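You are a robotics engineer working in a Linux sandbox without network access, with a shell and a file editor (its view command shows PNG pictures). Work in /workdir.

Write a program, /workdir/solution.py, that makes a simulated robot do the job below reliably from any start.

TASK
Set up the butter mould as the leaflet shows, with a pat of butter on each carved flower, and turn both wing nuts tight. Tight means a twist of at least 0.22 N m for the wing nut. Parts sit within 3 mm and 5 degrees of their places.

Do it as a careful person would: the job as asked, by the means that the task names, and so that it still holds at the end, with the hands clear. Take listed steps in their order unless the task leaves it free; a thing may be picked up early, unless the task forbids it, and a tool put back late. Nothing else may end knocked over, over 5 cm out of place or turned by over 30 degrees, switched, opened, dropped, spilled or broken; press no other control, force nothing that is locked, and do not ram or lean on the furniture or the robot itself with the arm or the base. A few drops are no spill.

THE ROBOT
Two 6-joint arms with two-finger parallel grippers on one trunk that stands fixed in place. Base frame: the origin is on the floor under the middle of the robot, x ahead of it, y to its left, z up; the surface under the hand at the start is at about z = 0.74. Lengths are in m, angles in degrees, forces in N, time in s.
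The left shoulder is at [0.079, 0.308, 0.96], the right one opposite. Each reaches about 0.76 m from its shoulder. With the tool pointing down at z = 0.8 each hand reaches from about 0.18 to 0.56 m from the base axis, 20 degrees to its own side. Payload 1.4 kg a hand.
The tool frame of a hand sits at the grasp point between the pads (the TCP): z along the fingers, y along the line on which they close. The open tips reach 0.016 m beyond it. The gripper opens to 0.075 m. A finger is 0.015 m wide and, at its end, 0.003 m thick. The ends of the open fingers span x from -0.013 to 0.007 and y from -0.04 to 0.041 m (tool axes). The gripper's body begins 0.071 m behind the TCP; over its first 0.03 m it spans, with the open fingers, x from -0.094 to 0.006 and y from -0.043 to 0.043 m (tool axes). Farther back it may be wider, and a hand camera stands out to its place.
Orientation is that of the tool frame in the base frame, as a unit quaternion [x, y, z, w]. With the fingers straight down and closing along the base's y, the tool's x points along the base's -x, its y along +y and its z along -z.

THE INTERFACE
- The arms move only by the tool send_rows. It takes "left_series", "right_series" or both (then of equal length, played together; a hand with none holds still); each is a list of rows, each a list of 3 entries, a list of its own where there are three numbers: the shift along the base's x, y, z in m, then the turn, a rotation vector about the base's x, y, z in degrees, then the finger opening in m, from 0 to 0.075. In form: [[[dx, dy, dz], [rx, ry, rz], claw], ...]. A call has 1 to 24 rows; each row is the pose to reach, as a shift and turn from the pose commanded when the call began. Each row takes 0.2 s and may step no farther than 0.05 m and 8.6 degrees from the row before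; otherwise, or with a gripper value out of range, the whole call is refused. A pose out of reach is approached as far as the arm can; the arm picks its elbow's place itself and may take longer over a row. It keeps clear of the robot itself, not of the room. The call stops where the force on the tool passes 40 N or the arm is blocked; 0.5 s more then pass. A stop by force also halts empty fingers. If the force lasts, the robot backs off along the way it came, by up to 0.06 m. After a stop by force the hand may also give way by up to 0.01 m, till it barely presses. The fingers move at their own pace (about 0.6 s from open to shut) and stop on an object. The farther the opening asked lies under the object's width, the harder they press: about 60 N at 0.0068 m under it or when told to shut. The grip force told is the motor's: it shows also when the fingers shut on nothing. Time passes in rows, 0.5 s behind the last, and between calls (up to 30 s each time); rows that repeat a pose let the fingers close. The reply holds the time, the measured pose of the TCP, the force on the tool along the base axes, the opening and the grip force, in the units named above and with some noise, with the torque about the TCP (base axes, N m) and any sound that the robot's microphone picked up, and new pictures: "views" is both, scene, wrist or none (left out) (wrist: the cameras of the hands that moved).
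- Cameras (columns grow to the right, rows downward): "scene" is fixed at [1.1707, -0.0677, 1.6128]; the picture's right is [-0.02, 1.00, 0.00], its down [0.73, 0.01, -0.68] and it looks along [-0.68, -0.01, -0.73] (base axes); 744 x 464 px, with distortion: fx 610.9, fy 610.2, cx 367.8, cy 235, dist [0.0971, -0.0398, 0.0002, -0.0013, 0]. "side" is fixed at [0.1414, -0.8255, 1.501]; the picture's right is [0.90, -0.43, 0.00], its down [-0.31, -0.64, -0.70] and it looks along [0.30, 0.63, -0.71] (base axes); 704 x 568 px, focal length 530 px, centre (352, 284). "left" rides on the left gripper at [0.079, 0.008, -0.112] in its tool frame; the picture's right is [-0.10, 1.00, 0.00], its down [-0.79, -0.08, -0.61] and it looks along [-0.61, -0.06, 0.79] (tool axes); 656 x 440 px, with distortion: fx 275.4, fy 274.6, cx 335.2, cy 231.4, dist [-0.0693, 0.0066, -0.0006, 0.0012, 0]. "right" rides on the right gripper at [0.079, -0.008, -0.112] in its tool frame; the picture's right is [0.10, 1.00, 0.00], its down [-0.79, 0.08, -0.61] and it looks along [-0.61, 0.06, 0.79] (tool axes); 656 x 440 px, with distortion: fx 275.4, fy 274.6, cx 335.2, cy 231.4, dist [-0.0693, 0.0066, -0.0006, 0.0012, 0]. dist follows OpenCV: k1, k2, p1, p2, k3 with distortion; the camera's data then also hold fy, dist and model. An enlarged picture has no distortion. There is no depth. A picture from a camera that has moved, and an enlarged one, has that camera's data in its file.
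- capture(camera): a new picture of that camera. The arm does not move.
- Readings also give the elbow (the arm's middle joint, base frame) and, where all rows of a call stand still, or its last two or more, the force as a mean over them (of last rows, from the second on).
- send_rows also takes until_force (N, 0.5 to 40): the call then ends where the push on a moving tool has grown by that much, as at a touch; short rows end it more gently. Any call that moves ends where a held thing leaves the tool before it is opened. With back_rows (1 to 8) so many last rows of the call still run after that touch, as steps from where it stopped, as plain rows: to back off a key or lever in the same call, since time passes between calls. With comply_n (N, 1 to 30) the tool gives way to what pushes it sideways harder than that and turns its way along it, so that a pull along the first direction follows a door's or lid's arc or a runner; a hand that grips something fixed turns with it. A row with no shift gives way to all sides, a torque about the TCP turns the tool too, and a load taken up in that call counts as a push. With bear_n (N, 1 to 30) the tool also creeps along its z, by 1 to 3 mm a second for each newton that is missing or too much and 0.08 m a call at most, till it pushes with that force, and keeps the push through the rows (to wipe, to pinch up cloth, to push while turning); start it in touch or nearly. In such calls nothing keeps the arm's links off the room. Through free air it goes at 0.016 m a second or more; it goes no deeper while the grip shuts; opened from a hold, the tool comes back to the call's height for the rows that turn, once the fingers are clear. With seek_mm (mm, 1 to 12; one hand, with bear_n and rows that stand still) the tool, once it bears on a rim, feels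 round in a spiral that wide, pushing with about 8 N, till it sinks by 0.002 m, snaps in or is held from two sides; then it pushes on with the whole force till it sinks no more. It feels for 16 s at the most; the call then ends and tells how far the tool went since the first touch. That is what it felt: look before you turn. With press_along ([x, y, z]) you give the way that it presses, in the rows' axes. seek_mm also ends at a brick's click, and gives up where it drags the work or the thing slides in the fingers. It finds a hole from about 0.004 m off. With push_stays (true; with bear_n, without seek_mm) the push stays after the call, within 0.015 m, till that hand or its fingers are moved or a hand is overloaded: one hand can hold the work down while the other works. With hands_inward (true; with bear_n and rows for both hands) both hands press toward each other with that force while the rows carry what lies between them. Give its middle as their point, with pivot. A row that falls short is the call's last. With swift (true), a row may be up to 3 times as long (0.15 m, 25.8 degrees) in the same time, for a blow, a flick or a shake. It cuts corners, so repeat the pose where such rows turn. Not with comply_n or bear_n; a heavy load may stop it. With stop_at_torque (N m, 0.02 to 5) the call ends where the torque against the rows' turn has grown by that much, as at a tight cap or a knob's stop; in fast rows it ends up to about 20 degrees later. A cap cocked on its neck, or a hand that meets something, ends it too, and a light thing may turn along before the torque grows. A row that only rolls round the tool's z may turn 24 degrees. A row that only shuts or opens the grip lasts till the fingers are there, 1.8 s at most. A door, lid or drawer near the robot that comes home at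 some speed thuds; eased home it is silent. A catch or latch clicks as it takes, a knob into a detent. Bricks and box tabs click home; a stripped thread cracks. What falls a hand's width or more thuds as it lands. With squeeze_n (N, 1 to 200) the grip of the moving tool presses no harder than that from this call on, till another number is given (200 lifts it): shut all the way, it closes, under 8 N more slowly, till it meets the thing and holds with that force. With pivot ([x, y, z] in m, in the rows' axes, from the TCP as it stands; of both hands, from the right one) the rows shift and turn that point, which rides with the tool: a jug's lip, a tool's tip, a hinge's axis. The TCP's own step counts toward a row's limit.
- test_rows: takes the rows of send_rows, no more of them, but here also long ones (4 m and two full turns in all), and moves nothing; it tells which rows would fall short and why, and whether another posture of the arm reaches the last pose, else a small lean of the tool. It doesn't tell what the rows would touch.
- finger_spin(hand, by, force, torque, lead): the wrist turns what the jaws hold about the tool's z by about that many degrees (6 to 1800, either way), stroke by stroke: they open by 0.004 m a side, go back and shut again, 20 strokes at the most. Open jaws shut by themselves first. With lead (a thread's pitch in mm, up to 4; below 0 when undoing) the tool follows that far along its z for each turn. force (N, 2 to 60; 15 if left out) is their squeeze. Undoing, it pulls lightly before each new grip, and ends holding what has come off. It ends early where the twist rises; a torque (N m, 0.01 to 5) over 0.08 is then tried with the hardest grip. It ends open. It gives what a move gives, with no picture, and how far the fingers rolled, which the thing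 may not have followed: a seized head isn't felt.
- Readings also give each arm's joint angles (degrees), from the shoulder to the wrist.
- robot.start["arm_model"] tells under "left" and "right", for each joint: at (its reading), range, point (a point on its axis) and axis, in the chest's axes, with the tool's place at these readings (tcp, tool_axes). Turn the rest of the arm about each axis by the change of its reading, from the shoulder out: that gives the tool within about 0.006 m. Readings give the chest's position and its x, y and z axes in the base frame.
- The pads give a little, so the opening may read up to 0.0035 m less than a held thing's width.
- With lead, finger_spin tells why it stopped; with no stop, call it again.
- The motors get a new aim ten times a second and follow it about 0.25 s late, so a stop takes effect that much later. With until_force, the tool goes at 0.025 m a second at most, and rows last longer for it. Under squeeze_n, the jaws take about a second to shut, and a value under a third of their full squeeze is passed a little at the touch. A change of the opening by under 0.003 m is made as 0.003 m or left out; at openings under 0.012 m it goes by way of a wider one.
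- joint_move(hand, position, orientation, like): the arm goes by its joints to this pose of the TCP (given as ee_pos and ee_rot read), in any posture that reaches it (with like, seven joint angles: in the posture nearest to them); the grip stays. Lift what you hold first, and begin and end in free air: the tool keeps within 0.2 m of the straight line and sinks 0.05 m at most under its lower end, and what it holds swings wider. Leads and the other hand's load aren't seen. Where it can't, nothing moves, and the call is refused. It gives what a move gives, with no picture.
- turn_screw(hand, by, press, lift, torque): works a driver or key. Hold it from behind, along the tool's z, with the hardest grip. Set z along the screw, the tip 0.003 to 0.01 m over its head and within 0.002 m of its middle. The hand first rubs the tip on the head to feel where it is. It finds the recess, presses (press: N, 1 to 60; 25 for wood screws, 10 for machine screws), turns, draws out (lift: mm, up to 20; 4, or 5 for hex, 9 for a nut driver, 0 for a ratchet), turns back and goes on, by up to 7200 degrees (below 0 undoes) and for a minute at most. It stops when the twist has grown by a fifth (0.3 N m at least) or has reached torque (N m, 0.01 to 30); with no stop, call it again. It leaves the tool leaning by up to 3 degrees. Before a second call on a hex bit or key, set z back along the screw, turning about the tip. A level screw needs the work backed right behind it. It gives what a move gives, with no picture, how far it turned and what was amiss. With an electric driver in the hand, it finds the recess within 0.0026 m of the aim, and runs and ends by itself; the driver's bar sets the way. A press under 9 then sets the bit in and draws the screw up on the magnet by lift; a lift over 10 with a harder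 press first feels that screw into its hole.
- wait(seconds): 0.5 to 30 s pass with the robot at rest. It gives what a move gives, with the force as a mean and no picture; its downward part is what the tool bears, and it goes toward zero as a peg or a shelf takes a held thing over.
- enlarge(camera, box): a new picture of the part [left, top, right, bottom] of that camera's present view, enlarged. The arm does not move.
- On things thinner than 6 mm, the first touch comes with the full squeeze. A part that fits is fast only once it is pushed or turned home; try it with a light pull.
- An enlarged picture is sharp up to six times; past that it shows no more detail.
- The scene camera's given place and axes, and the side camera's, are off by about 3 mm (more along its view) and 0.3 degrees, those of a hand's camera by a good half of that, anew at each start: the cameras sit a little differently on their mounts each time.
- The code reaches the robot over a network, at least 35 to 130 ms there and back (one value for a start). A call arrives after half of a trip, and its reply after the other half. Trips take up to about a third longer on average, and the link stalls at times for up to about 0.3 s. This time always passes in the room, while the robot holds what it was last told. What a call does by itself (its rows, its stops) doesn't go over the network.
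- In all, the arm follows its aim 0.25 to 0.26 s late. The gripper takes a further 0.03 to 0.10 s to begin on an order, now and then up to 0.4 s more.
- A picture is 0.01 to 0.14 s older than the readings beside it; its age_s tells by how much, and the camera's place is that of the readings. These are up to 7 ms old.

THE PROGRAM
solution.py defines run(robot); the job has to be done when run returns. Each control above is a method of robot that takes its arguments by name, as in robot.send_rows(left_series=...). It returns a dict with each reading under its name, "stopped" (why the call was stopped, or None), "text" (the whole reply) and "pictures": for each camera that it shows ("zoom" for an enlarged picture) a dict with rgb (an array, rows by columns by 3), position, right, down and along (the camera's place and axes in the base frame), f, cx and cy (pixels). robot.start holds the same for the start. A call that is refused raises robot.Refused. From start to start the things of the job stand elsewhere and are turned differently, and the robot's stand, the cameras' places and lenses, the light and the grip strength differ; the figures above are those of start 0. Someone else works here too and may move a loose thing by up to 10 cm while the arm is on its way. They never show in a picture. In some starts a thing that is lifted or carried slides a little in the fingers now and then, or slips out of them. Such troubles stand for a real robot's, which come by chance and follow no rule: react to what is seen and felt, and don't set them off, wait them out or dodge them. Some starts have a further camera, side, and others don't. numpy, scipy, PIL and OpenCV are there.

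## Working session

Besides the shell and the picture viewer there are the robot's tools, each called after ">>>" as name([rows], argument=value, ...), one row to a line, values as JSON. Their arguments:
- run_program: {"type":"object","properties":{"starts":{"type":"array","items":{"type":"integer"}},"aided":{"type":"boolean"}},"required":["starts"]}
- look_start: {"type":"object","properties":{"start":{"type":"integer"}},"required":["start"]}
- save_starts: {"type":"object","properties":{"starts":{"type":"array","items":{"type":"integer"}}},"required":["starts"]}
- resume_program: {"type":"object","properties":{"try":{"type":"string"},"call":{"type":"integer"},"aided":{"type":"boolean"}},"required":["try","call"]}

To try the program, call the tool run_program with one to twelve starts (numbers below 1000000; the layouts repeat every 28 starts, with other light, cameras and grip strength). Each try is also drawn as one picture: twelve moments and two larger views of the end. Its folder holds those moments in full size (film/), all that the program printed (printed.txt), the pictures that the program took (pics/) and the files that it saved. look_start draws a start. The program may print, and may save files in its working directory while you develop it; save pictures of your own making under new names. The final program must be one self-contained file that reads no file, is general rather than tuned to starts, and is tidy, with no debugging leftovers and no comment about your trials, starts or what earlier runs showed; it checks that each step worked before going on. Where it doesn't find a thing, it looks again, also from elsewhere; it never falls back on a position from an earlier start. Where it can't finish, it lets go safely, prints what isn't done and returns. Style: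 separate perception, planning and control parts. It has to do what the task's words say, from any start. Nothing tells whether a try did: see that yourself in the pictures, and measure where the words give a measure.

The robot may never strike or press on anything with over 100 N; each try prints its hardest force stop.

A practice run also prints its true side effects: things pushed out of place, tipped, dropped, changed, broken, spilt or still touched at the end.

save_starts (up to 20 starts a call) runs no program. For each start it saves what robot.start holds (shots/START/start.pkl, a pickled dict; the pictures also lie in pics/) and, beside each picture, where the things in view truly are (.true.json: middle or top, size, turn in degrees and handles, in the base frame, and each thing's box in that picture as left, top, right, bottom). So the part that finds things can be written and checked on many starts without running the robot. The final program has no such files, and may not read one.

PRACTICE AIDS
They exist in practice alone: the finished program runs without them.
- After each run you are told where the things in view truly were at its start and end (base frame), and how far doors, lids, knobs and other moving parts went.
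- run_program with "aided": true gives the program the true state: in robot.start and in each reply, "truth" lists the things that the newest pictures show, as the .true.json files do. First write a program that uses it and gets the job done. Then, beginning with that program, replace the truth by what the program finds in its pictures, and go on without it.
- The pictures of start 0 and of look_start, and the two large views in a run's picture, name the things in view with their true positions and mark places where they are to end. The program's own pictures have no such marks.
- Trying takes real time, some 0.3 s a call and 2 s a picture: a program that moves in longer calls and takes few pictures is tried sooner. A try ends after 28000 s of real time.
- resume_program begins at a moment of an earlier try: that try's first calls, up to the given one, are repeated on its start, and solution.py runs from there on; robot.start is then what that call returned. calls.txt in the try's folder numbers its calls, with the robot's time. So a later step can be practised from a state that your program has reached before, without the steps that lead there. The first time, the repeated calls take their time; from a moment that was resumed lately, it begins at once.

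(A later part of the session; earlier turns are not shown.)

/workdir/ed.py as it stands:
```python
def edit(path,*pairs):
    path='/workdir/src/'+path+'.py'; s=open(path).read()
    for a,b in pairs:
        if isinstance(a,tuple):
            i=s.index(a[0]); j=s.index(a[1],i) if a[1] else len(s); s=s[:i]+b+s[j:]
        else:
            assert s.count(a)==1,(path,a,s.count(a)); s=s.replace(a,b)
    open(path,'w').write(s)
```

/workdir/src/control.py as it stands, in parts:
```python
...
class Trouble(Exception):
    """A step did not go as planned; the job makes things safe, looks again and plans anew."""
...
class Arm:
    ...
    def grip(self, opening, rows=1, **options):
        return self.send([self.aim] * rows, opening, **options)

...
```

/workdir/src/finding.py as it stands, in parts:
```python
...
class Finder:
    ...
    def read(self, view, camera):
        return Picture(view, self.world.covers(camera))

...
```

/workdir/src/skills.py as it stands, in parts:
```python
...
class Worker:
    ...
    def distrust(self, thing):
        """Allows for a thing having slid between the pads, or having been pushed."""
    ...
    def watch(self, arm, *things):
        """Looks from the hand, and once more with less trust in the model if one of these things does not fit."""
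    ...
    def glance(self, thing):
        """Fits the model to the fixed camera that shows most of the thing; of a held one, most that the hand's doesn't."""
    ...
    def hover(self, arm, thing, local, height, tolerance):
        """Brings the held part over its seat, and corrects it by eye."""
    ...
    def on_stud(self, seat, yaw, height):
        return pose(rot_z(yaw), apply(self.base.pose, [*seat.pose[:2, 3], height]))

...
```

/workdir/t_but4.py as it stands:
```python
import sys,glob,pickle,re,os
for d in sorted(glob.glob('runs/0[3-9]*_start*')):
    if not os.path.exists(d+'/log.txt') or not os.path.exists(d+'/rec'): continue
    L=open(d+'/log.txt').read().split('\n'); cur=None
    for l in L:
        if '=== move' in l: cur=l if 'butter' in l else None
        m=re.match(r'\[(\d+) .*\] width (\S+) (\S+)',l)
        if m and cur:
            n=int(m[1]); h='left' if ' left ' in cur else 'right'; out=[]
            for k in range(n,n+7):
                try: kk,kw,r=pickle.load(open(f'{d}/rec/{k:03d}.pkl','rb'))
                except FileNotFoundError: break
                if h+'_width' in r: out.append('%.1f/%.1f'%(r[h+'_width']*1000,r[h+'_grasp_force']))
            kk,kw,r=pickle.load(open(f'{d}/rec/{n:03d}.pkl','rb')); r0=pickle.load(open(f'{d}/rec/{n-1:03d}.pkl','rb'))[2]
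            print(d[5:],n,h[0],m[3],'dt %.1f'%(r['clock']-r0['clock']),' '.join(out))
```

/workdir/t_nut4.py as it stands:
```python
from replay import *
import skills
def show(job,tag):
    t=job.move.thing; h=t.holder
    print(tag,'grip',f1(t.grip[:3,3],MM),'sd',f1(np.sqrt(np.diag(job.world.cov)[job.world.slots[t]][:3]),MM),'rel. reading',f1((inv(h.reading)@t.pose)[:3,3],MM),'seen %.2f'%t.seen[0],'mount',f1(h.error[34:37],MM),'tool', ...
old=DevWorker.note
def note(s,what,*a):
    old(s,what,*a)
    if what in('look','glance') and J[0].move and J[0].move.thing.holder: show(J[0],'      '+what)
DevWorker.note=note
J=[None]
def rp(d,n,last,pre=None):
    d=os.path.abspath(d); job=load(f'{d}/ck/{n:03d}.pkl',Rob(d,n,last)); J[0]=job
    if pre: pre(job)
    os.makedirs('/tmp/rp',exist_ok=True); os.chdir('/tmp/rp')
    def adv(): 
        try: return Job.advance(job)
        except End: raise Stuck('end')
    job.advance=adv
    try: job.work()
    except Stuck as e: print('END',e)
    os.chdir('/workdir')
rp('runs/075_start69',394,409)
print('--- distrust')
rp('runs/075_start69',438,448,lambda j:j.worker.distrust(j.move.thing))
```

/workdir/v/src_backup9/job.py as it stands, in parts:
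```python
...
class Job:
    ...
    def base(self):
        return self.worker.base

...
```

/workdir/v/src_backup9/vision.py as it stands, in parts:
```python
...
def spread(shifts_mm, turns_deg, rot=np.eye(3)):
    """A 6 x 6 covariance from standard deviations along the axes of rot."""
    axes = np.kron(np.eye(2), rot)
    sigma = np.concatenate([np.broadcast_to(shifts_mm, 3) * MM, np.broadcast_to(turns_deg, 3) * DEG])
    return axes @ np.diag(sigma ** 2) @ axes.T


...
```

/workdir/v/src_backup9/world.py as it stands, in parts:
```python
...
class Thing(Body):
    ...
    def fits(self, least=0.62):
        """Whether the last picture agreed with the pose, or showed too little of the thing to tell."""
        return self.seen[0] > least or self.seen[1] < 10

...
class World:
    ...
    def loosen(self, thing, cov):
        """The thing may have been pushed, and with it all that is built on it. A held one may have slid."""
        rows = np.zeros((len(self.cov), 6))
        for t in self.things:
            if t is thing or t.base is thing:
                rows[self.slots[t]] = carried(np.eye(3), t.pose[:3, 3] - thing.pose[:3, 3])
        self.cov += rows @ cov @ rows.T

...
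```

```bash
cd /workdir; sed -i 's/lambda j:j.worker.distrust(j.move.thing))/lambda j:(j.recover(),j.worker.distrust(j.move.thing)))/; s/^rp(.runs.075_start69.,394,409)/rp("runs\/075_start69",438,448,lambda j:j.recover())/' t_nut4.py; python t_nut4.py 2>&1 | cut -c1-200; sed -n '/^def make_nut/,/^def /p' src/shapes.py; grep -n "PAD *=\|^PAD\|WING_TIP *=" src/*.py
```

```text
[441 1049s] look r wing  0.86/66 base 0.92/167 | bad: ['press']
      look grip [-0.9 0.3 18.5] sd [0.2 0.1 0.2] rel. reading [-8.7 -2.6 18.5] seen 0.86 mount [0.2 -0.1 0.0] tool [-0.1 1.9 -0.7]
[442 1050s] look r wing  0.90/67 base 0.92/166 | bad: ['press', 'press']
      look grip [-0.9 0.3 18.5] sd [0.2 0.1 0.2] rel. reading [-9.3 -2.6 18.4] seen 0.90 mount [0.2 -0.1 0.0] tool [-0.7 1.9 -0.7]
[442 1050s] align [0.3 -0.2 8.5] [0.2 -0.0 0.0]
[443 1050s] glance side wing  0.70/54 base 0.96/460 | bad: []
      glance grip [-1.0 0.3 18.6] sd [0.2 0.1 0.2] rel. reading [-9.6 -2.5 18.7] seen 0.70 mount [0.2 -0.1 0.0] tool [-0.9 2.0 -0.5]
[444 1052s] look r wing  0.89/68 base 0.93/168 | bad: ['press', 'press']
      look grip [-1.0 0.3 18.5] sd [0.2 0.1 0.2] rel. reading [-10.5 -2.6 18.1] seen 0.89 mount [0.2 -0.1 0.0] tool [-1.8 1.9 -1.0]
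[444 1052s] align [0.4 -0.5 7.7] [0.0 0.0 0.0]
[448 1063s] pull 0.51 [-1.6 -0.4 -5.6]
END end
--- distrust
[441 1049s] look r wing  0.85/67 base 0.92/167 | bad: ['press']
      look grip [0.2 0.0 17.1] sd [1.2 0.4 1.6] rel. reading [-7.5 -2.8 17.2] seen 0.85 mount [0.2 -0.1 0.0] tool [-0.1 1.9 -0.7]
[442 1050s] look r wing  0.87/66 base 0.92/165 | bad: ['press', 'press']
      look grip [0.1 0.0 17.4] sd [0.9 0.3 1.2] rel. reading [-8.3 -2.9 17.4] seen 0.87 mount [0.2 -0.1 0.0] tool [-0.7 1.9 -0.7]
[442 1050s] align [-0.7 -0.5 9.6] [0.3 2.3 -0.7]
[443 1050s] glance side wing  0.98/59 base 0.96/451 | bad: []
      glance grip [0.7 -0.1 16.5] sd [0.3 0.2 0.4] rel. reading [-7.6 -3.0 16.5] seen 0.98 mount [0.2 -0.1 0.0] tool [-0.6 1.9 -0.6]
[444 1052s] look r wing  0.92/63 base 0.92/167 | bad: ['press', 'press']
      look grip [0.8 0.1 16.4] sd [0.3 0.2 0.3] rel. reading [-8.5 -3.0 15.9] seen 0.92 mount [0.2 -0.1 0.0] tool [-1.7 1.8 -1.1]
END end
def make_nut():
    s = Shape("wing nut", (46, 18, 23))
    s.rod(0, 9, 0, 12, ends=(1, 1))
    s.prism(circle(0, 4), 0, 12, ribs=False, inward=True)
    wing = np.array([(8, 2.4), (16.9, 5.3), (23, 16.4), (19.8, 23), (13.4, 23), (7.9, 12.1)])
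    for outline in (wing, (wing * [-1, 1])[::-1]):
        s.prism(outline, -1.8, 1.8, STANDING, rounding=0.4)
        s.solid([(x, y, z) for x, z in outline for y in (-1.8, 1.8)])
    return s.done()


def make_rack():
src/planning.py:7:WING_TIP = 16.4 * MM
src/planning.py:15:PAD = np.array([-1, 0, 9]) * MM
```

```bash
cd /workdir; grep -H "glance" runs/07[0-5]_start*/log.txt | grep -v again | awk '{split($6,a,"/"); k=$5; if (k=="wing"||k=="long") {split($6,a,"/")}; if (a[1]>0.6 && a[1]<0.83 && k!="butte" && a[2]>25) print}' | cut -c1-140
```

```text
runs/075_start59/log.txt:[102 234s] glance side long  0.78/586 base 0.87/708 | bad: []
runs/075_start59/log.txt:[232 500s] glance side press 0.75/210 base 0.87/418 | bad: []
runs/075_start68/log.txt:[265 588s] glance side wing  0.80/29 base 1.00/149 | bad: []
runs/075_start69/log.txt:[404 966s] glance side wing  0.70/60 base 0.94/448 | bad: []
runs/075_start69/log.txt:[413 986s] glance side wing  0.73/53 base 0.95/453 | bad: []
runs/075_start69/log.txt:[422 1006s] glance side wing  0.69/52 base 0.96/436 | bad: []
runs/075_start69/log.txt:[431 1026s] glance side wing  0.71/52 base 0.95/452 | bad: []
runs/075_start69/log.txt:[443 1050s] glance side wing  0.70/54 base 0.96/460 | bad: []
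```

```bash
cd /workdir; cp -r src v/src_backup10; python - <<'E'
from ed import edit
edit('skills',
("        if thing.seen[1] > 25 and not thing.fits():\n","        if thing.seen[1] > 25 and not thing.fits(0.62 if thing.kind == \"butter pat\" else 0.82):\n"),
("""            if arm.hand.squeeze < 1.8 or arm.hand.width > move.width:
                arm.grip(0, 2)
            if arm.hand.squeeze > 1.8:
                return
""","""            if arm.hand.squeeze < 2.2 or arm.hand.width > move.width - 0.6 * MM:
                first = arm.hand.squeeze
                arm.grip(0, 2)
                ...
"""))
E
python t_but4.py | grep -E "^07[2-5]" | awk '{print}' | head -150 | awk '{k=$4; s=$7; split(s,a,"/"); d=k-a[1]; print d, a[2], $8, $9, $10}' | sort -n | head -60; cp v/src_backup10/skills.py src/skills.py
```

```text
0.1 1.9 43.9/1.0 43.9/1.5 43.9/1.0
1.1 2.3 42.9/2.0 42.9/2.4 42.9/1.6
1.3 3.1 42.7/2.8 42.7/2.7 42.7/2.8
1.3 3.5 42.5/3.4 42.5/3.9 42.7/3.3
1.4 2.8 42.6/3.0 42.6/2.5 42.6/2.8
1.7 3.1 42.3/3.1 42.3/3.0 42.3/2.7
1.8 2.9 42.2/4.1 42.2/3.6 42.2/4.2
2.1 2.6 61.9/3.0 61.9/2.7 61.9/2.7
```

```bash
cd /workdir; cat t_but4.py; ls runs | tail -30 | tr '\n' ' '; python t_but4.py | tail -50 | cut -c1-110
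```

```text
import sys,glob,pickle,re,os
for d in sorted(glob.glob('runs/0[3-9]*_start*')):
    if not os.path.exists(d+'/log.txt') or not os.path.exists(d+'/rec'): continue
    L=open(d+'/log.txt').read().split('\n'); cur=None
    for l in L:
        if '=== move' in l: cur=l if 'butter' in l else None
        m=re.match(r'\[(\d+) .*\] width (\S+) (\S+)',l)
        if m and cur:
            n=int(m[1]); h='left' if ' left ' in cur else 'right'; out=[]
            for k in range(n,n+7):
                try: kk,kw,r=pickle.load(open(f'{d}/rec/{k:03d}.pkl','rb'))
                except FileNotFoundError: break
                if h+'_width' in r: out.append('%.1f/%.1f'%(r[h+'_width']*1000,r[h+'_grasp_force']))
            kk,kw,r=pickle.load(open(f'{d}/rec/{n:03d}.pkl','rb')); r0=pickle.load(open(f'{d}/rec/{n-1:03d}.pkl','rb'))[2]
            print(d[5:],n,h[0],m[3],'dt %.1f'%(r['clock']-r0['clock']),' '.join(out))
062_start40 062_start43 063_start19 063_start34 063_start36 063_start4 064_start31 064_start35 064_start37 064_start38 065_start38 066_start42 066_start63 066_start65 066_start66 067_start66 068_start66 069_start66 070_start66 071_start66 072_start66 073_start66 074_start56 074_start60 074_start61 074_start67 075_start59 075_start68 075_start69 075_start89 063_start19 230 r 64.0 dt 1.4 61.0/5.6 61.0/5.3 61.0/5.3 61.0/4.9 61.0/5.4 61.0/5.0
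063_start34 231 r 44.0 dt 1.8 42.4/3.0 42.4/2.6 42.4/3.1 42.4/3.1 42.4/2.9 42.4/3.5
063_start34 249 r 44.0 dt 2.0 41.6/5.3 41.6/5.0 41.6/4.7 41.6/5.0 41.6/4.9 41.6/5.3
063_start36 196 r 44.0 dt 1.8 42.5/2.7 42.8/2.9 42.8/2.9 42.8/3.1 42.8/2.8 42.5/2.5
063_start36 212 r 44.0 dt 2.2 42.0/4.7 42.0/4.9 42.0/4.9 42.0/4.6 42.0/5.1 42.0/5.6
063_start4 187 l 44.0 dt 1.8 42.7/2.7 42.7/3.0 42.7/2.9 42.7/3.0 42.7/2.9 42.7/2.4
064_start31 170 r 44.0 dt 1.8 41.0/8.8 41.0/8.6 41.0/8.9 41.0/8.8 41.0/9.3 41.0/8.8
064_start31 191 r 44.0 dt 2.1 41.0/9.0 40.3/12.0 40.3/12.7 40.3/12.6 40.3/12.1 40.3/12.4
064_start35 227 r 44.0 dt 1.9 42.1/4.3 42.1/3.6 42.1/3.9 42.1/3.5 42.1/4.0 42.1/3.9
064_start35 253 r 44.0 dt 2.0 42.3/11.7 42.1/4.9 42.1/4.0 42.1/4.3 42.1/4.1 42.1/3.8
064_start35 272 r 44.0 dt 1.9 41.6/5.9 41.6/5.8 41.6/5.7 41.6/5.4 41.6/5.9 41.6/6.1
064_start35 290 r 44.0 dt 2.1 40.7/0.0 40.7/0.0 52.7/0.0 52.7/0.2 60.7/0.1
064_start35 299 r 44.0 dt 2.3 41.6/0.1 41.6/0.0 53.6/0.1 53.6/0.1 74.7/0.0
064_start35 309 r 64.0 dt 1.6 60.5/6.4 60.5/6.2 60.5/6.8 60.5/6.2 60.5/6.2 60.5/6.1
064_start35 331 r 64.0 dt 1.5 61.4/3.3 61.4/3.8 61.4/3.2 61.4/3.6 61.4/4.1 61.4/3.3
064_start35 349 r 64.0 dt 1.8 61.4/3.6 61.4/3.9 61.4/4.7 61.4/4.3 61.4/4.0 61.4/3.9
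064_start35 371 r 44.0 dt 1.9 41.2/0.1 41.2/0.0 53.1/0.0 53.1/0.1 61.2/0.1
064_start35 384 r 44.0 dt 1.8 42.1/0.1 42.1/0.0 54.1/0.0 54.1/0.1 61.2/0.0
064_start35 396 r 44.0 dt 1.9 40.7/0.1 40.7/0.0 52.7/0.2 52.7/0.1 74.7/0.1
064_start35 407 r 64.0 dt 1.7 60.0/8.9 59.8/8.4 59.8/8.8 59.8/8.6 59.8/8.7 59.8/8.4
064_start35 436 r 64.0 dt 1.9 60.5/5.9 60.5/6.3 60.5/5.9 60.5/5.7 60.5/5.5 60.5/6.0
064_start35 476 r 64.0 dt 1.6 61.0/4.8 61.0/5.5 61.0/4.6 61.0/5.1 61.0/5.0 61.0/5.1
064_start35 496 r 44.0 dt 2.0 43.0/0.0 43.0/0.1 55.0/0.0 55.0/0.0 61.0/0.0
064_start35 509 r 44.0 dt 2.0 41.9/0.1 41.9/0.0 53.8/0.1 53.8/0.0 53.8/0.1
064_start38 202 r 44.0 dt 1.8 41.4/9.2 41.4/0.1 53.6/0.1 53.6/0.0 74.5/0.0
064_start38 213 r 44.0 dt 2.4 41.4/6.6 41.4/6.8 41.4/7.1 41.4/6.6 41.4/6.7 41.4/7.1
064_start38 235 r 44.0 dt 1.8 42.6/0.0 42.6/0.1 54.3/0.0 54.3/0.1 74.5/0.1
064_start38 266 r 44.0 dt 1.8 40.3/0.1 40.3/0.0 52.4/0.1 52.4/0.0 74.9/0.0
064_start38 311 r 44.0 dt 1.8 41.4/0.5 41.0/0.0 53.2/0.0 53.2/0.1 74.9/0.1
064_start38 401 r 44.0 dt 1.9 42.9/0.5 42.9/0.1 54.7/0.1 54.7/0.1 74.9/0.0
064_start38 417 r 44.0 dt 2.0 42.9/0.0 42.9/0.1 54.7/0.0 54.7/0.1 74.9/0.1
064_start38 534 r 44.0 dt 1.8 42.6/0.4 42.6/0.0 54.7/0.1 54.7/0.1 54.7/0.2
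066_start42 190 r 44.0 dt 1.5 41.8/5.1 41.8/5.4 41.8/4.9 41.8/5.2 41.8/4.7 41.8/5.1
066_start42 214 r 44.0 dt 1.3 42.2/4.3 42.2/4.7 42.2/4.0 42.2/4.3 42.2/4.5 42.2/4.1
066_start63 222 r 44.0 dt 1.2 42.2/4.2 42.2/4.8 42.2/4.1 42.2/4.5 42.2/4.0 42.2/4.0
066_start63 243 r 44.0 dt 1.1 42.0/4.4 42.0/4.7 42.0/4.2 42.0/4.9 42.0/4.5 42.0/4.4
066_start65 186 r 44.0 dt 1.5 41.8/4.6 41.8/4.8 41.8/4.8 41.8/5.0 41.8/4.4 41.8/5.1
066_start65 204 r 44.0 dt 1.4 41.8/6.2 41.8/6.2 41.6/6.3 41.6/6.2 41.6/5.9 41.6/5.5
066_start65 233 r 64.0 dt 1.2 60.9/5.4 60.9/5.1 60.9/5.0 60.9/5.6 60.9/5.0 60.9/5.3
066_start66 219 r 44.0 dt 1.6 42.1/5.0 42.1/4.3 42.1/4.8 42.1/4.0 42.1/3.7 42.1/4.5
066_start66 243 r 44.0 dt 1.0 49.0/0.0 61.2/0.1 61.2/0.1 75.0/0.0 75.0/0.1
066_start66 251 r 64.0 dt 1.4 61.0/5.1 61.0/5.1 61.0/5.4 61.0/5.4 61.0/5.0 61.0/5.1
075_start59 174 r 44.0 dt 2.1 42.6/2.8 42.6/3.0 42.6/2.5 42.6/2.8 42.6/3.4 42.6/2.6
075_start59 191 r 44.0 dt 2.3 42.9/2.3 42.9/2.0 42.9/2.4 42.9/1.6 42.9/2.3 42.9/2.4
075_start68 173 r 44.0 dt 2.2 42.3/3.1 42.3/3.1 42.3/3.0 42.3/2.7 42.3/3.2 42.3/3.3
075_start68 196 r 64.0 dt 1.6 61.9/2.6 61.9/3.0 61.9/2.7 61.9/2.7 61.9/2.9 61.9/2.9
075_start69 226 r 44.0 dt 2.4 42.7/3.5 42.5/3.4 42.5/3.9 42.7/3.3 42.5/3.5 42.5/3.8
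075_start69 243 r 44.0 dt 2.2 42.2/2.9 42.2/4.1 42.2/3.6 42.2/4.2 42.2/3.3 42.2/3.6
075_start89 171 r 44.0 dt 0.9 43.9/1.9 43.9/1.0 43.9/1.5 43.9/1.0 43.9/1.6 43.9/0.8
075_start89 189 r 44.0 dt 2.5 42.7/3.1 42.7/2.8 42.7/2.7 42.7/2.8 42.7/3.2 42.7/3.0
```

```bash
cd /workdir; python - <<'E'
from ed import edit
edit('skills',
("        if thing.seen[1] > 25 and not thing.fits():\n","        if thing.seen[1] > 25 and not thing.fits(0.62 if thing.kind == \"butter pat\" else 0.82):\n"),
("""        if move.thing.kind != "butter pat":
            arm.grip(0, squeeze_n=200 if""","""        def holds():
            return arm.hand.squeeze > 1.8 and arm.hand.width < move.width - 0.4 * MM

        if move.thing.kind != "butter pat":
            arm.grip(0, squeeze_n=200 if"""),
("""            if arm.hand.squeeze < 1.8 or arm.hand.width > move.width:
                arm.grip(0, 2)
            if arm.hand.squeeze > 1.8:
                return
""","""            if not holds():
                arm.grip(0, 2)
            if holds():
                return
"""),
("""                arm.grip(OPEN, 2)
                return
        raise Trouble("the wing nut does not take the thread")""","""                arm.grip(OPEN, 2)
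                return
            self.distrust(thing)
            self.watch(arm, thing, self.base)
            self.glance(thing)
        raise Trouble("the wing nut does not take the thread")"""),
("""            local = inv(self.base.pose) @ self.on_stud(seat, first, rest)
""","""            local = inv(self.base.pose) @ self.on_stud(seat, first, rest)
"""),
)
E
grep -n "def start_nut" -A32 src/skills.py; sed -i 's/^rp("runs.075_start69",438,448,lambda j:j.recover())/rp("runs\/075_start69",394,409)/' t_nut4.py;  python t_nut4.py 2>&1 | cut -c1-200 | head -20
```

```text
540:    def start_nut(self, arm, move):
541-        """Sets the nut on its stud and gives it a first turn, till a light pull no longer lifts it."""
542-        thing, seat, hand = move.thing, move.goal[0], arm.hand
543-        rest = seat.pose[2, 3]
544-        for attempt in range(4):
545-            first, last = self.stroke_ends(hand, seat, inv(thing.grip))
546-            local = inv(self.base.pose) @ self.on_stud(seat, first, rest)
547-            self.travel(arm, self.base.pose @ raised(local, 0.022) @ inv(thing.grip))
548-            self.watch(arm, thing, self.base)
549-            self.hover(arm, thing, local, 0.009, 2 * MM)
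550-            self.glance(thing)
551-            self.hover(arm, thing, local, 0.005, 0.8 * MM)
552-            arm.go(arm.straight(self.base.pose @ raised(local, -0.004) @ inv(thing.grip), 0.002), free=False)
553-            self.turn(arm, seat, inv(thing.grip), first, last, rest - 0.004, free=False, stop_at_torque=0.15)
554-            low = hand.tool
555-            arm.go(arm.straight(raised(low, 0.009), 0.003), free=False)
556-            self.note("pull", (hand.tool[2, 3] - low[2, 3]) / MM, hand.force)
557-            if hand.tool[2, 3] - low[2, 3] < 0.004:
558-                arm.go([low], free=False)
559-                there = self.on_stud(seat, yaw_of(thing.pose), rest)
560-                self.world.put(thing, there, spread((0.3, 0.3, 1), (0.5, 0.5, 8)), self.base)
561-                thing.base, seat.thing, seat.hand = self.base, thing, hand
562-                arm.grip(OPEN, 2)
563-                return
564-            self.distrust(thing)
565-            self.watch(arm, thing, self.base)
566-            self.glance(thing)
567-        raise Trouble("the wing nut does not take the thread")
568-
569-    def find_wings(self, arm, thing):
570-        """Looks at a nut on its stud, whichever way its wings point."""
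571-        def agreement(where):
572-            others = [t for t in self.world.known if t is not thing]
[394 946s] === move wing nut right cost 1.2 lean 0 w 18 [424.2 -538.3 739.6] -> [462.1 -103.4 858.1] True 
[397 954s] look r wing  0.95/81 | bad: ['long ']
[398 956s] grasp miss [-0.0 -0.4 0.2] [0.1 -0.0 0.1]
[399 957s] width 17.0 18.0
      look grip [-1.3 0.1 18.9] sd [0.5 0.1 0.6] rel. reading [-2.1 -5.0 17.3] seen 0.95 mount [0.1 -0.2 -0.0] tool [0.9 -2.5 -2.3]
[400 959s] inward [15.  0.  0.]
[402 965s] look r wing  0.84/67 base 0.92/170 | bad: ['press']
      look grip [-1.1 0.1 18.7] sd [0.5 0.1 0.6] rel. reading [-9.7 -2.3 18.7] seen 0.84 mount [0.1 -0.2 0.0] tool [-1.1 2.4 -0.4]
[403 966s] look r wing  0.87/61 base 0.91/164 | bad: ['press', 'press', 'press']
      look grip [-1.0 0.2 18.6] sd [0.4 0.1 0.5] rel. reading [-9.8 -2.5 18.4] seen 0.87 mount [0.1 -0.1 0.0] tool [-1.4 2.5 -0.5]
[403 966s] align [0.3 -0.2 11.4] [-0.3 0.7 0.2]
[404 966s] glance side wing  0.70/60 base 0.94/448 | bad: []
      glance grip [-1.3 0.2 18.8] sd [0.3 0.1 0.3] rel. reading [-10.3 -2.5 18.5] seen 0.70 mount [0.1 -0.1 -0.0] tool [-1.5 2.5 -0.6]
[404 966s] glance again 0.64 0.68 wing  0.88/59 base 0.92/163 | bad: ['press', 'press', 'press']
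      glance grip [0.7 0.1 16.2] sd [0.3 0.2 0.4] rel. reading [-8.2 -2.5 15.9] seen 0.88 mount [0.1 -0.2 0.0] tool [-1.4 2.4 -0.6]
[405 968s] look r wing  0.90/60 base 0.93/165 | bad: ['press']
      look grip [-1.1 0.2 18.7] sd [0.3 0.1 0.3] rel. reading [-10.6 -1.9 18.7] seen 0.90 mount [0.1 -0.1 0.0] tool [-1.9 2.9 -0.3]
[405 968s] align [0.2 0.2 6.7] [-0.3 0.4 -0.2]
[409 978s] pull 10.96 [ 0.1 -0.3 -0.2]
END end
```

```bash
cd /workdir; python - <<'E'
from ed import edit
edit('skills',
("""            self.hover(arm, thing, local, 0.009, 2 * MM)
            self.glance(thing)
            self.hover(arm, thing, local, 0.005, 0.8 * MM)
""","""            self.hover(arm, thing, local, 0.009, 2 * MM)
            self.world.loosen(thing, spread((1.3, 0, 1.3), (0, 1, 0)))
            self.glance(thing)
            self.hover(arm, thing, local, 0.005, 0.8 * MM)
"""))
E
python t_nut4.py 2>&1 | cut -c1-200 | head -20; grep -n "=== move wing" runs/075_start*/log.txt;  grep -n "pull" runs/075_start*/log.txt
```

```text
[394 946s] === move wing nut right cost 1.2 lean 0 w 18 [424.2 -538.3 739.6] -> [462.1 -103.4 858.1] True 
[397 954s] look r wing  0.95/81 | bad: ['long ']
[398 956s] grasp miss [-0.0 -0.4 0.2] [0.1 -0.0 0.1]
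[399 957s] width 17.0 18.0
      look grip [-1.3 0.1 18.9] sd [0.5 0.1 0.6] rel. reading [-2.1 -5.0 17.3] seen 0.95 mount [0.1 -0.2 -0.0] tool [0.9 -2.5 -2.3]
[400 959s] inward [15.  0.  0.]
[402 965s] look r wing  0.84/67 base 0.92/170 | bad: ['press']
      look grip [-1.1 0.1 18.7] sd [0.5 0.1 0.6] rel. reading [-9.7 -2.3 18.7] seen 0.84 mount [0.1 -0.2 0.0] tool [-1.1 2.4 -0.4]
[403 966s] look r wing  0.87/61 base 0.91/164 | bad: ['press', 'press', 'press']
      look grip [-1.0 0.2 18.6] sd [0.4 0.1 0.5] rel. reading [-9.8 -2.5 18.4] seen 0.87 mount [0.1 -0.1 0.0] tool [-1.4 2.5 -0.5]
[403 966s] align [0.3 -0.2 11.4] [-0.3 0.7 0.2]
[404 966s] glance side wing  0.98/49 base 0.95/444 | bad: []
      glance grip [0.6 0.1 16.3] sd [0.3 0.1 0.4] rel. reading [-8.3 -2.6 15.9] seen 0.98 mount [0.1 -0.2 0.1] tool [-1.4 2.4 -0.7]
[405 968s] look r wing  0.91/60 base 0.92/166 | bad: ['press']
      look grip [0.7 0.1 16.3] sd [0.3 0.1 0.4] rel. reading [-8.7 -2.0 16.2] seen 0.91 mount [0.1 -0.2 0.1] tool [-1.9 2.9 -0.4]
END end
--- distrust
[441 1049s] look r wing  0.85/67 base 0.92/167 | bad: ['press']
      look grip [0.2 0.0 17.1] sd [1.2 0.4 1.6] rel. reading [-7.5 -2.8 17.2] seen 0.85 mount [0.2 -0.1 0.0] tool [-0.1 1.9 -0.7]
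[442 1050s] look r wing  0.87/66 base 0.92/165 | bad: ['press', 'press']
runs/075_start59/log.txt:2:[12 49s] === move wing nut right cost 6.3 lean -34 w 46 [345.8 23.1 749.0] -> [240.0 -60.0 743.9] False 
runs/075_start59/log.txt:8:[25 85s] === move wing nut right cost 3.6 lean 54 w 46 [286.2 13.0 749.2] -> [500.0 -360.0 743.9] False 
runs/075_start59/log.txt:198:[252 542s] === move wing nut left cost 0.0 lean 0 w 18 [240.4 -61.1 740.7] -> [381.7 118.8 857.9] True 
runs/075_start59/log.txt:233:[342 810s] === move wing nut right cost 0.1 lean 0 w 18 [497.2 -358.2 739.2] -> [389.8 -116.6 857.9] True 
runs/075_start68/log.txt:2:[12 56s] === move wing nut right cost 3.3 lean 54 w 46 [424.6 -283.7 749.0] -> [460.0 -260.0 743.9] False 
runs/075_start68/log.txt:9:[22 86s] === move wing nut left cost 5.8 lean 44 w 46 [275.4 94.6 749.1] -> [420.0 420.0 743.9] False 
runs/075_start68/log.txt:186:[257 570s] === move wing nut right cost 0.0 lean -0 w 18 [458.1 -260.7 739.7] -> [386.9 -95.1 858.2] True 
runs/075_start68/log.txt:217:[351 834s] === move wing nut left cost 1.0 lean -0 w 18 [420.9 421.7 739.7] -> [464.3 127.5 857.8] True 
runs/075_start69/log.txt:16:[26 90s] === move wing nut right cost 9.3 lean 15 w 46 [394.6 -23.4 749.0] -> [420.0 -540.0 749.0] False 
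runs/075_start69/log.txt:22:[37 114s] === move wing nut right cost 4.5 lean 54 w 46 [419.6 -540.2 748.1] -> [420.0 -540.0 743.9] False 
runs/075_start69/log.txt:28:[48 136s] === move wing nut left cost 16.3 lean 15 w 46 [393.6 266.4 749.0] -> [400.0 300.0 749.0] False 
runs/075_start69/log.txt:34:[61 164s] === move wing nut left cost 8.6 lean 44 w 46 [397.5 301.1 748.1] -> [400.0 240.0 743.9] False 
runs/075_start69/log.txt:228:[302 680s] === move wing nut left cost 0.2 lean 0 w 18 [396.2 244.1 740.5] -> [453.1 131.6 858.2] True 
runs/075_start69/log.txt:260:[394 946s] === move wing nut right cost 1.2 lean 0 w 18 [424.2 -538.3 739.6] -> [462.1 -103.4 858.1] True 
runs/075_start89/log.txt:2:[12 49s] === move wing nut right cost 3.8 lean -38 w 46 [475.0 -115.7 748.8] -> [300.0 -440.0 741.9] False 
runs/075_start89/log.txt:10:[23 82s] === move wing nut left cost 10.2 lean -10 w 46 [235.7 38.1 749.0] -> [480.0 440.0 749.0] False 
runs/075_start89/log.txt:16:[36 112s] === move wing nut left cost 5.2 lean 54 w 46 [482.8 441.9 748.9] -> [480.0 440.0 743.9] False 
runs/075_start89/log.txt:186:[251 565s] === move wing nut right cost 0.0 lean -0 w 18 [300.4 -440.9 740.2] -> [355.5 -71.8 858.0] True 
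runs/075_start89/log.txt:217:[348 831s] === move wing nut left cost 0.2 lean 0 w 18 [480.5 437.9 739.5] -> [352.4 164.3 857.9] True 
runs/075_start59/log.txt:207:[273 586s] pull 1.04 [ 0.3  0.3 -5.8]
runs/075_start59/log.txt:241:[361 850s] pull 0.35 [-2.2  0.  -7.1]
runs/075_start68/log.txt:193:[270 604s] pull 0.98 [-2.3  0.6 -8.1]
runs/075_start68/log.txt:224:[370 872s] pull 0.26 [-0.6  0.4 -3.5]
runs/075_start69/log.txt:234:[320 716s] pull 0.71 [-2.3  2.3 -6.9]
runs/075_start69/log.txt:271:[409 978s] pull 10.96 [ 0.1 -0.3 -0.2]
runs/075_start69/log.txt:277:[418 998s] pull 8.68 [ 1.  -0.1 -0.3]
runs/075_start69/log.txt:283:[427 1018s] pull 9.11 [-0.1 -0.8 -1.8]
runs/075_start69/log.txt:291:[438 1040s] pull 9.3 [-1.  -0.2 -1.1]
runs/075_start69/log.txt:301:[448 1063s] pull 0.51 [-1.6 -0.4 -5.6]
runs/075_start89/log.txt:192:[269 602s] pull 0.72 [-1.6  0.1 -5.9]
runs/075_start89/log.txt:223:[363 863s] pull 0.59 [ 0.7  0.3 -6.8]
```

```bash
cd /workdir; python - <<'E'
s=open('t_nut4.py').read()
s=s[:s.index('rp("runs')]+'''
for d,a,b in (('075_start59',252,270),('075_start59',342,358),('075_start68',257,267),('075_start68',351,367),('075_start69',302,316),('075_start89',251,266),('075_start89',348,360)):
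    print(d); rp('runs/'+d,a,b)
'''
open('t_nut5.py','w').write(s)
E
python t_nut5.py 2>&1 | grep -E "^075|glance|grip" | cut -c1-75 | grep -B1 -A1 -E "glance|^075" | grep -v "^--"
```

```text
075_start59
      look grip [-1.2 -0.1 19.8] sd [0.5 0.1 0.6] rel. reading [21.5 10.1 2
      look grip [-1.4 -0.1 20.0] sd [0.4 0.1 0.6] rel. reading [-16.8 3.3 2
[266 572s] glance side wing  0.98/92 base 0.82/96 | bad: []
      glance grip [-0.1 -0.1 19.6] sd [0.3 0.1 0.3] rel. reading [-15.7 3.0
      look grip [-0.5 -0.0 19.4] sd [0.3 0.1 0.3] rel. reading [-16.0 3.1 2
      look grip [-0.6 -0.0 19.4] sd [0.3 0.1 0.3] rel. reading [-16.4 3.0 2
075_start59
      look grip [-0.1 0.0 17.7] sd [0.5 0.1 0.6] rel. reading [5.2 5.9 13.0
      look grip [0.0 -0.1 17.9] sd [0.4 0.1 0.5] rel. reading [-11.0 -1.5 1
[355 836s] glance side wing  0.95/66 base 0.75/84 | bad: ['wing ']
      glance grip [1.8 -0.1 17.8] sd [0.4 0.1 0.3] rel. reading [-9.0 -1.7 
      look grip [0.8 -0.1 17.5] sd [0.3 0.1 0.3] rel. reading [-9.9 -1.9 18
      look grip [0.6 -0.1 17.4] sd [0.3 0.1 0.3] rel. reading [-9.5 -1.6 18
075_start68
      look grip [-0.6 0.1 18.4] sd [0.5 0.1 0.6] rel. reading [-11.0 -5.9 1
      look grip [-0.6 0.2 18.6] sd [0.4 0.1 0.5] rel. reading [5.7 -9.6 16.
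[265 588s] glance side wing  0.83/30 base 0.99/151 | bad: []
      glance grip [-0.3 0.2 19.1] sd [0.4 0.1 0.4] rel. reading [6.1 -9.7 1
      look grip [-0.7 0.2 18.9] sd [0.3 0.1 0.3] rel. reading [5.5 -9.6 16.
075_start68
      look grip [-3.0 -0.1 16.8] sd [0.5 0.1 0.6] rel. reading [-17.2 -6.8 
      look grip [-3.1 -0.1 16.9] sd [0.4 0.1 0.5] rel. reading [-1.3 -16.3 
[363 857s] glance scene wing  0.00/0 base 0.98/232 | bad: ['wing ']
      glance grip [-3.1 -0.1 16.9] sd [1.4 0.1 1.4] rel. reading [-1.3 -16.
      look grip [-3.2 -0.1 17.0] sd [0.7 0.1 0.9] rel. reading [-1.2 -16.3 
      look grip [-3.4 -0.2 17.0] sd [0.6 0.1 0.7] rel. reading [-1.0 -16.4 
075_start69
      look grip [0.0 -0.0 17.5] sd [0.5 0.1 0.6] rel. reading [-1.6 4.7 16.
      look grip [-0.2 -0.0 17.8] sd [0.4 0.1 0.5] rel. reading [-7.9 3.1 21
      glance grip [0.2 -0.0 15.9] sd [0.3 0.1 0.4] rel. reading [-7.3 2.9 1
      look grip [0.6 -0.0 16.2] sd [0.3 0.1 0.4] rel. reading [-6.8 2.9 19.
      look grip [0.5 -0.1 16.3] sd [0.3 0.1 0.3] rel. reading [-6.5 3.1 19.
075_start89
      look grip [-0.8 0.1 18.2] sd [0.5 0.1 0.6] rel. reading [1.4 -0.8 15.
      look grip [-0.5 0.2 18.1] sd [0.4 0.1 0.5] rel. reading [1.9 4.4 17.7
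      glance grip [0.1 0.2 17.4] sd [0.3 0.1 0.4] rel. reading [2.4 4.6 17.
      look grip [0.0 0.2 17.4] sd [0.3 0.1 0.3] rel. reading [1.9 4.6 17.1]
      look grip [-0.0 0.2 17.5] sd [0.3 0.1 0.3] rel. reading [1.4 4.2 17.2
075_start89
      look grip [-0.4 -0.1 19.0] sd [0.5 0.1 0.6] rel. reading [1.3 -0.3 18
      look grip [-0.5 -0.2 19.2] sd [0.4 0.1 0.5] rel. reading [-0.9 1.4 18
      glance grip [-0.2 -0.2 18.0] sd [0.4 0.1 0.4] rel. reading [-0.6 1.4 
      look grip [0.0 -0.2 18.2] sd [0.3 0.1 0.3] rel. reading [-0.2 1.5 17.
```

```bash
cd /workdir; cp dev_solution.py solution.py; cat solution.py
```

```text
import sys; sys.path.insert(0,'/workdir/src')
from harness import *
def run(robot): dev_run(robot)
```

>>> run_program(starts=[57,58,72,73], aided=true)

```text
start 57: the program ran to its end; ended at 1318 s after 508 calls; force stops 0; side effects: none; picture: runs/076_start57/film.png
truly, at the start (base frame, m): mould base middle [0.537, 0.208, 0.8], turned -97.0 degrees; long side middle [0.375, 0.525, 0.776], turned -6.0 degrees; long side middle [0.37, 0.475, 0.776], turned -6.0 degrees; cross board middle [0.364, 0.426, 0.773], turned -6.0 degrees; cross board middle [0.359, 0.376, 0.773], turned -6.0 degrees; cross board middle [0.353, 0.326, 0.773], turned -6.0 degrees; carved plate middle [0.692, 0.458, 0.746], turned -97.0 degrees; butter pat middle [0.449, -0.141, 0.762], turned -19.0 degrees; pressing block middle [0.591, 0.421, 0.756], turned 87.0 degrees; carved plate middle [0.559, -0.165, 0.746], turned -73.0 degrees; butter pat middle [0.421, -0.222, 0.762], turned -19.0 degrees; pressing block middle [0.531, -0.346, 0.756], turned 23.0 degrees; press bar middle [0.298, -0.175, 0.747], turned -84.0 degrees; wing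 nut middle [0.309, 0.233, 0.749], turned -83.0 degrees; wing nut middle [0.497, -0.036, 0.749], turned 0.0 degrees; little fir middle [0.38, -0.54, 0.767], turned -90.0 degrees
truly, at the end (base frame, m): mould base middle [0.373, 0.086, 0.8], turned -81.0 degrees; long side middle [0.402, 0.091, 0.786], turned -81.0 degrees; long side middle [0.345, 0.082, 0.786], turned -81.0 degrees; cross board middle [0.373, 0.087, 0.789], turned 9.0 degrees; cross board middle [0.386, 0.009, 0.789], turned 9.0 degrees; cross board middle [0.361, 0.163, 0.789], turned 9.0 degrees; carved plate middle [0.38, 0.048, 0.77], turned -80.0 degrees; butter pat middle [0.381, 0.046, 0.79], turned 99.0 degrees; pressing block middle [0.367, 0.124, 0.82], turned 99.0 degrees; carved plate middle [0.367, 0.124, 0.77], turned -81.0 degrees; butter pat middle [0.367, 0.124, 0.79], turned 100.0 degrees; pressing block middle [0.38, 0.048, 0.82], turned 99.0 degrees; press bar middle [0.374, 0.087, 0.844], turned -81.0 degrees; wing nut middle [0.354, 0.202, 0.862], turned 57.0 degrees; wing nut middle [0.393, -0.03, 0.862], turned 111.0 degrees; board stand middle [0.364, 0.425, 0.75], turned -96.0 degrees
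calls 508 troubles 1 [] The mould is set up and both wing nuts are tight.

start 58: the program ran to its end; ended at 1222 s after 470 calls; force stops 0; side effects: none; picture: runs/076_start58/film.png
truly, at the start (base frame, m): mould base middle [0.384, 0.16, 0.8], turned 9.0 degrees; long side middle [0.34, 0.54, 0.776], turned 1.0 degrees; long side middle [0.341, 0.49, 0.776], turned 1.0 degrees; cross board middle [0.341, 0.44, 0.773], turned 1.0 degrees; cross board middle [0.342, 0.39, 0.773], turned 1.0 degrees; cross board middle [0.343, 0.34, 0.773], turned 1.0 degrees; carved plate middle [0.649, 0.5, 0.746], turned 153.0 degrees; butter pat middle [0.46, -0.018, 0.762], turned 3.0 degrees; pressing block middle [0.488, 0.392, 0.756], turned -153.0 degrees; carved plate middle [0.538, -0.294, 0.746], turned -170.0 degrees; butter pat middle [0.464, -0.104, 0.762], turned 3.0 degrees; pressing block middle [0.398, -0.228, 0.756], turned 81.0 degrees; press bar middle [0.291, -0.144, 0.747], turned -77.0 degrees; wing nut middle [0.242, 0.315, 0.749], turned 54.0 degrees; wing nut middle [0.471, 0.295, 0.749], turned -84.0 degrees; butter slate middle [0.462, -0.061, 0.744], turned -87.0 degrees
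truly, at the end (base frame, m): mould base middle [0.315, 0.016, 0.8], turned 85.0 degrees; long side middle [0.344, 0.014, 0.786], turned -95.0 degrees; long side middle [0.286, 0.019, 0.786], turned -95.0 degrees; cross board middle [0.315, 0.016, 0.789], turned -4.0 degrees; cross board middle [0.308, -0.062, 0.789], turned -4.0 degrees; cross board middle [0.321, 0.094, 0.789], turned -5.0 degrees; carved plate middle [0.318, 0.054, 0.77], turned 85.0 degrees; butter pat middle [0.319, 0.054, 0.79], turned 85.0 degrees; pressing block middle [0.312, -0.023, 0.82], turned -95.0 degrees; carved plate middle [0.312, -0.023, 0.77], turned -94.0 degrees; butter pat middle [0.313, -0.022, 0.79], turned 85.0 degrees; pressing block middle [0.318, 0.055, 0.82], turned 85.0 degrees; press bar middle [0.315, 0.015, 0.844], turned -95.0 degrees; wing nut middle [0.324, 0.133, 0.862], turned -137.0 degrees; wing nut middle [0.305, -0.102, 0.862], turned 117.0 degrees; little fir middle [0.33, -0.44, 0.767], turned -90.0 degrees
calls 470 troubles 0 [] The mould is set up and both wing nuts are tight.

start 72: the program ran to its end; ended at 1299 s after 517 calls; force stops 0; side effects: none; picture: runs/076_start72/film.png
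truly, at the start (base frame, m): mould base middle [0.508, -0.057, 0.8], turned -90.0 degrees; long side middle [0.412, 0.336, 0.776], turned -4.0 degrees; long side middle [0.408, 0.286, 0.776], turned -4.0 degrees; cross board middle [0.405, 0.236, 0.773], turned -4.0 degrees; cross board middle [0.402, 0.186, 0.773], turned -4.0 degrees; cross board middle [0.399, 0.136, 0.773], turned -4.0 degrees; carved plate middle [0.531, 0.169, 0.746], turned -93.0 degrees; butter pat middle [0.395, -0.291, 0.762], turned 1.0 degrees; pressing block middle [0.611, 0.272, 0.756], turned 173.0 degrees; carved plate middle [0.586, -0.368, 0.746], turned -133.0 degrees; butter pat middle [0.396, -0.377, 0.762], turned 1.0 degrees; pressing block middle [0.757, -0.416, 0.756], turned -59.0 degrees; press bar middle [0.288, -0.326, 0.747], turned -85.0 degrees; wing nut middle [0.373, -0.046, 0.749], turned 178.0 degrees; wing nut middle [0.327, 0.012, 0.749], turned 35.0 degrees; butter slate middle [0.396, -0.334, 0.744], turned -89.0 degrees
truly, at the end (base frame, m): mould base middle [0.39, -0.057, 0.8], turned -89.0 degrees; long side middle [0.419, -0.057, 0.786], turned -89.0 degrees; long side middle [0.361, -0.058, 0.786], turned -89.0 degrees; cross board middle [0.389, -0.058, 0.789], turned 1.0 degrees; cross board middle [0.388, 0.02, 0.789], turned 1.0 degrees; cross board middle [0.391, -0.136, 0.789], turned 1.0 degrees; carved plate middle [0.39, -0.097, 0.77], turned -89.0 degrees; butter pat middle [0.391, -0.02, 0.79], turned 91.0 degrees; pressing block middle [0.391, -0.096, 0.82], turned 91.0 degrees; carved plate middle [0.39, -0.019, 0.77], turned -89.0 degrees; butter pat middle [0.392, -0.099, 0.79], turned 91.0 degrees; pressing block middle [0.389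, -0.019, 0.82], turned -89.0 degrees; press bar middle [0.389, -0.057, 0.844], turned 91.0 degrees; wing nut middle [0.392, -0.175, 0.862], turned 98.0 degrees; wing nut middle [0.388, 0.061, 0.862], turned 38.0 degrees; butter slate middle [0.396, -0.334, 0.744], turned -89.0 degrees
calls 517 troubles 2 [] The mould is set up and both wing nuts are tight.

start 73: the program ran to its end; ended at 1539 s after 618 calls; force stops 0; side effects: none; picture: runs/076_start73/film.png
truly, at the start (base frame, m): mould base middle [0.488, -0.025, 0.803], turned 95.0 degrees; long side middle [0.439, 0.432, 0.776], turned -10.0 degrees; long side middle [0.431, 0.383, 0.776], turned -10.0 degrees; cross board middle [0.422, 0.333, 0.773], turned -10.0 degrees; cross board middle [0.413, 0.284, 0.773], turned -10.0 degrees; cross board middle [0.404, 0.235, 0.773], turned -10.0 degrees; carved plate middle [0.615, 0.448, 0.746], turned -49.0 degrees; butter pat middle [0.439, -0.209, 0.762], turned 2.0 degrees; pressing block middle [0.555, 0.299, 0.756], turned -91.0 degrees; carved plate middle [0.746, -0.19, 0.746], turned -73.0 degrees; butter pat middle [0.443, -0.295, 0.762], turned 2.0 degrees; pressing block middle [0.562, -0.254, 0.756], turned -67.0 degrees; press bar middle [0.351, -0.32, 0.747], turned 87.0 degrees; wing nut middle [0.569, 0.207, 0.749], turned -65.0 degrees; wing nut middle [0.368, 0.029, 0.749], turned 128.0 degrees; butter slate middle [0.441, -0.252, 0.744], turned -88.0 degrees
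truly, at the end (base frame, m): mould base middle [0.408, 0.011, 0.8], turned 93.0 degrees; long side middle [0.437, 0.012, 0.786], turned -88.0 degrees; long side middle [0.379, 0.009, 0.786], turned -87.0 degrees; cross board middle [0.408, 0.011, 0.789], turned 2.0 degrees; cross board middle [0.411, -0.067, 0.789], turned 2.0 degrees; cross board middle [0.404, 0.089, 0.789], turned 2.0 degrees; carved plate middle [0.41, -0.028, 0.77], turned -87.0 degrees; butter pat middle [0.404, 0.048, 0.79], turned 93.0 degrees; pressing block middle [0.406, 0.05, 0.82], turned -87.0 degrees; carved plate middle [0.406, 0.05, 0.77], turned -88.0 degrees; butter pat middle [0.411, -0.029, 0.79], turned 92.0 degrees; pressing block middle [0.41, -0.027, 0.82], turned -88.0 degrees; press bar middle [0.408, 0.01, 0.844], turned 92.0 degrees; wing nut middle [0.403, 0.129, 0.862], turned -128.0 degrees; wing nut middle [0.413, -0.107, 0.862], turned -69.0 degrees; board stand middle [0.422, 0.334, 0.75], turned -100.0 degrees
calls 618 troubles 3 [] The mould is set up and both wing nuts are tight.
```

```bash
cd /workdir; cat sumlog.sh; ./sumlog.sh 076 | cut -c1-210 | head -150
```

```text
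#!/bin/bash
# usage: sumlog.sh 042
for d in runs/$1_*; do echo "== $d $(grep CK $d/log.txt | tail -1)"; awk '/=== move/{m=$0} /TROUBLE|STUCK|CRASH|thud|out of reach|spot|STOP.*force|blocked/{if(m!=""){print m; m=""}; print}' $d/log.txt | cut -c1-${2:-170} | head -${3:-30}; done
== runs/076_start57 CK 505 1932s real 182s cpu
[93 263s] === move carved plate right cost 1.8 lean 30 w 66 [559.1 -161.2 739.6] -> [364.2 125.1 764.0] True 
[96] TROUBLE the carved plate is not where it should be
[99 275s] spot carved plate was [559.0 -161.2 739.6] ('q 0.96 share 1.00', '[566.5 -215.4 739.9]', 106, 0) [([0.38, 0.047, 0.77], -80.0, 0), ([0.566, -0.219, 0.746], -74.
== runs/076_start58 CK 469 1824s real 178s cpu
== runs/076_start72 CK 516 1926s real 197s cpu
[190 470s] === move butter pat right cost 0.0 lean 10 w 44 [393.5 -291.1 747.9] -> [386.1 -18.7 798.2] True 
[195] TROUBLE the part has left the fingers
[198 487s] spot butter pat was [393.8 -290.4 740.0] ('q 0.98 share 0.72', '[389.8 -291.2 747.7]', 0, 2) [([0.392, -0.291, 0.762], 0.0, 0), ([0.391, -0.099, 0.79], 91.0, 0
[254 604s] === move press bar right cost 4.8 lean 45 w 28 [542.1 -80.6 739.3] -> [710.7 -425.2 899.6] True 
[279 658s] spot pressing block was [640.0 -437.7 740.0] ('q 0.91 share 1.00', '[618.0 -442.3 740.3]', 117, 1) [([0.39, -0.096, 0.82], 92.0, 0), ([0.62, -0.442, 0.756], -6
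[311 722s] === move wing nut left cost 0.0 lean -0 w 18 [303.7 181.1 740.4] -> [384.0 60.4 858.2] True 
[314] TROUBLE the wing nut is not where it should be
[317 737s] spot wing nut was [303.7 181.1 740.4] ('q 0.54 share 0.66', '[277.2 96.8 748.9]', -112, 90) [([0.502, -0.477, 0.751], 81.0, 0), ([0.271, 0.1, 0.751], 47.0, 0)]
[318 737s] spot wing nut was [303.6 181.1 740.4] None [([0.502, -0.477, 0.751], 81.0, 0), ([0.271, 0.1, 0.751], 47.0, 0)]
[319 749s] spot wing nut was [303.6 181.1 740.4] ('q 0.68 share 1.00', '[269.5 99.5 740.0]', 47, 0) [([0.502, -0.477, 0.751], 81.0, 0), ([0.271, 0.1, 0.751], 47.0, 0)]
== runs/076_start73 CK 617 2228s real 231s cpu
[27 108s] === move wing nut left cost 10.2 lean -24 w 46 [575.0 209.7 748.7] -> [540.0 200.0 743.9] False 
[36] TROUBLE the grip on the wing nut failed
[39 134s] spot wing nut was [574.6 210.2 748.3] ('q 0.96 share 0.78', '[586.5 205.5 748.9]', -39, 90) [([0.583, 0.198, 0.749], -38.0, 90), ([0.446, -0.428, 0.749], 140.0,
[39 134s] === move press bar left cost 3.8 lean 32 w 28 [347.6 -322.8 740.1] -> [532.3 214.8 885.7] True 
[69 205s] spot wing nut was [526.5 229.0 748.3] ('q 0.85 share 1.00', '[525.1 231.4 749.1]', -20, 90) [([0.526, 0.221, 0.749], -21.0, 90), ([0.446, -0.428, 0.749], 140.0,
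[69 205s] === move wing nut left cost 10.0 lean 54 w 46 [525.1 231.4 749.1] -> [560.0 200.0 743.9] False 
  [77] > heard: thud
[77] TROUBLE the part has left the fingers
[80 232s] spot wing nut was [541.3 217.5 740.0] ('q 0.85 share 1.00', '[501.6 161.3 754.0]', -141, 123) [([0.501, 0.169, 0.748], 38.0, 122), ([0.446, -0.428, 0.749], 140.
[80 232s] === move wing nut left cost 15.9 lean -18 w 46 [501.6 161.3 754.0] -> [500.0 220.0 749.0] False 
[89] TROUBLE the part has left the fingers
[92 254s] spot wing nut was [500.9 159.8 754.1] ('q 0.87 share 1.00', '[497.9 157.4 749.1]', -146, 90) [([0.497, 0.168, 0.749], 34.0, 90), ([0.446, -0.428, 0.749], 140.0,
[210 516s] === move press bar right cost 6.1 lean 39 w 28 [578.5 -381.6 739.4] -> [712.6 -193.7 878.9] False 
[236 565s] spot carved plate was [652.3 -203.5 739.3] ('q 1.00 share 0.66', '[648.6 -202.8 739.2]', 102, 0) [([0.409, -0.029, 0.77], -87.0, 0), ([0.653, -0.204, 0.746], -
```

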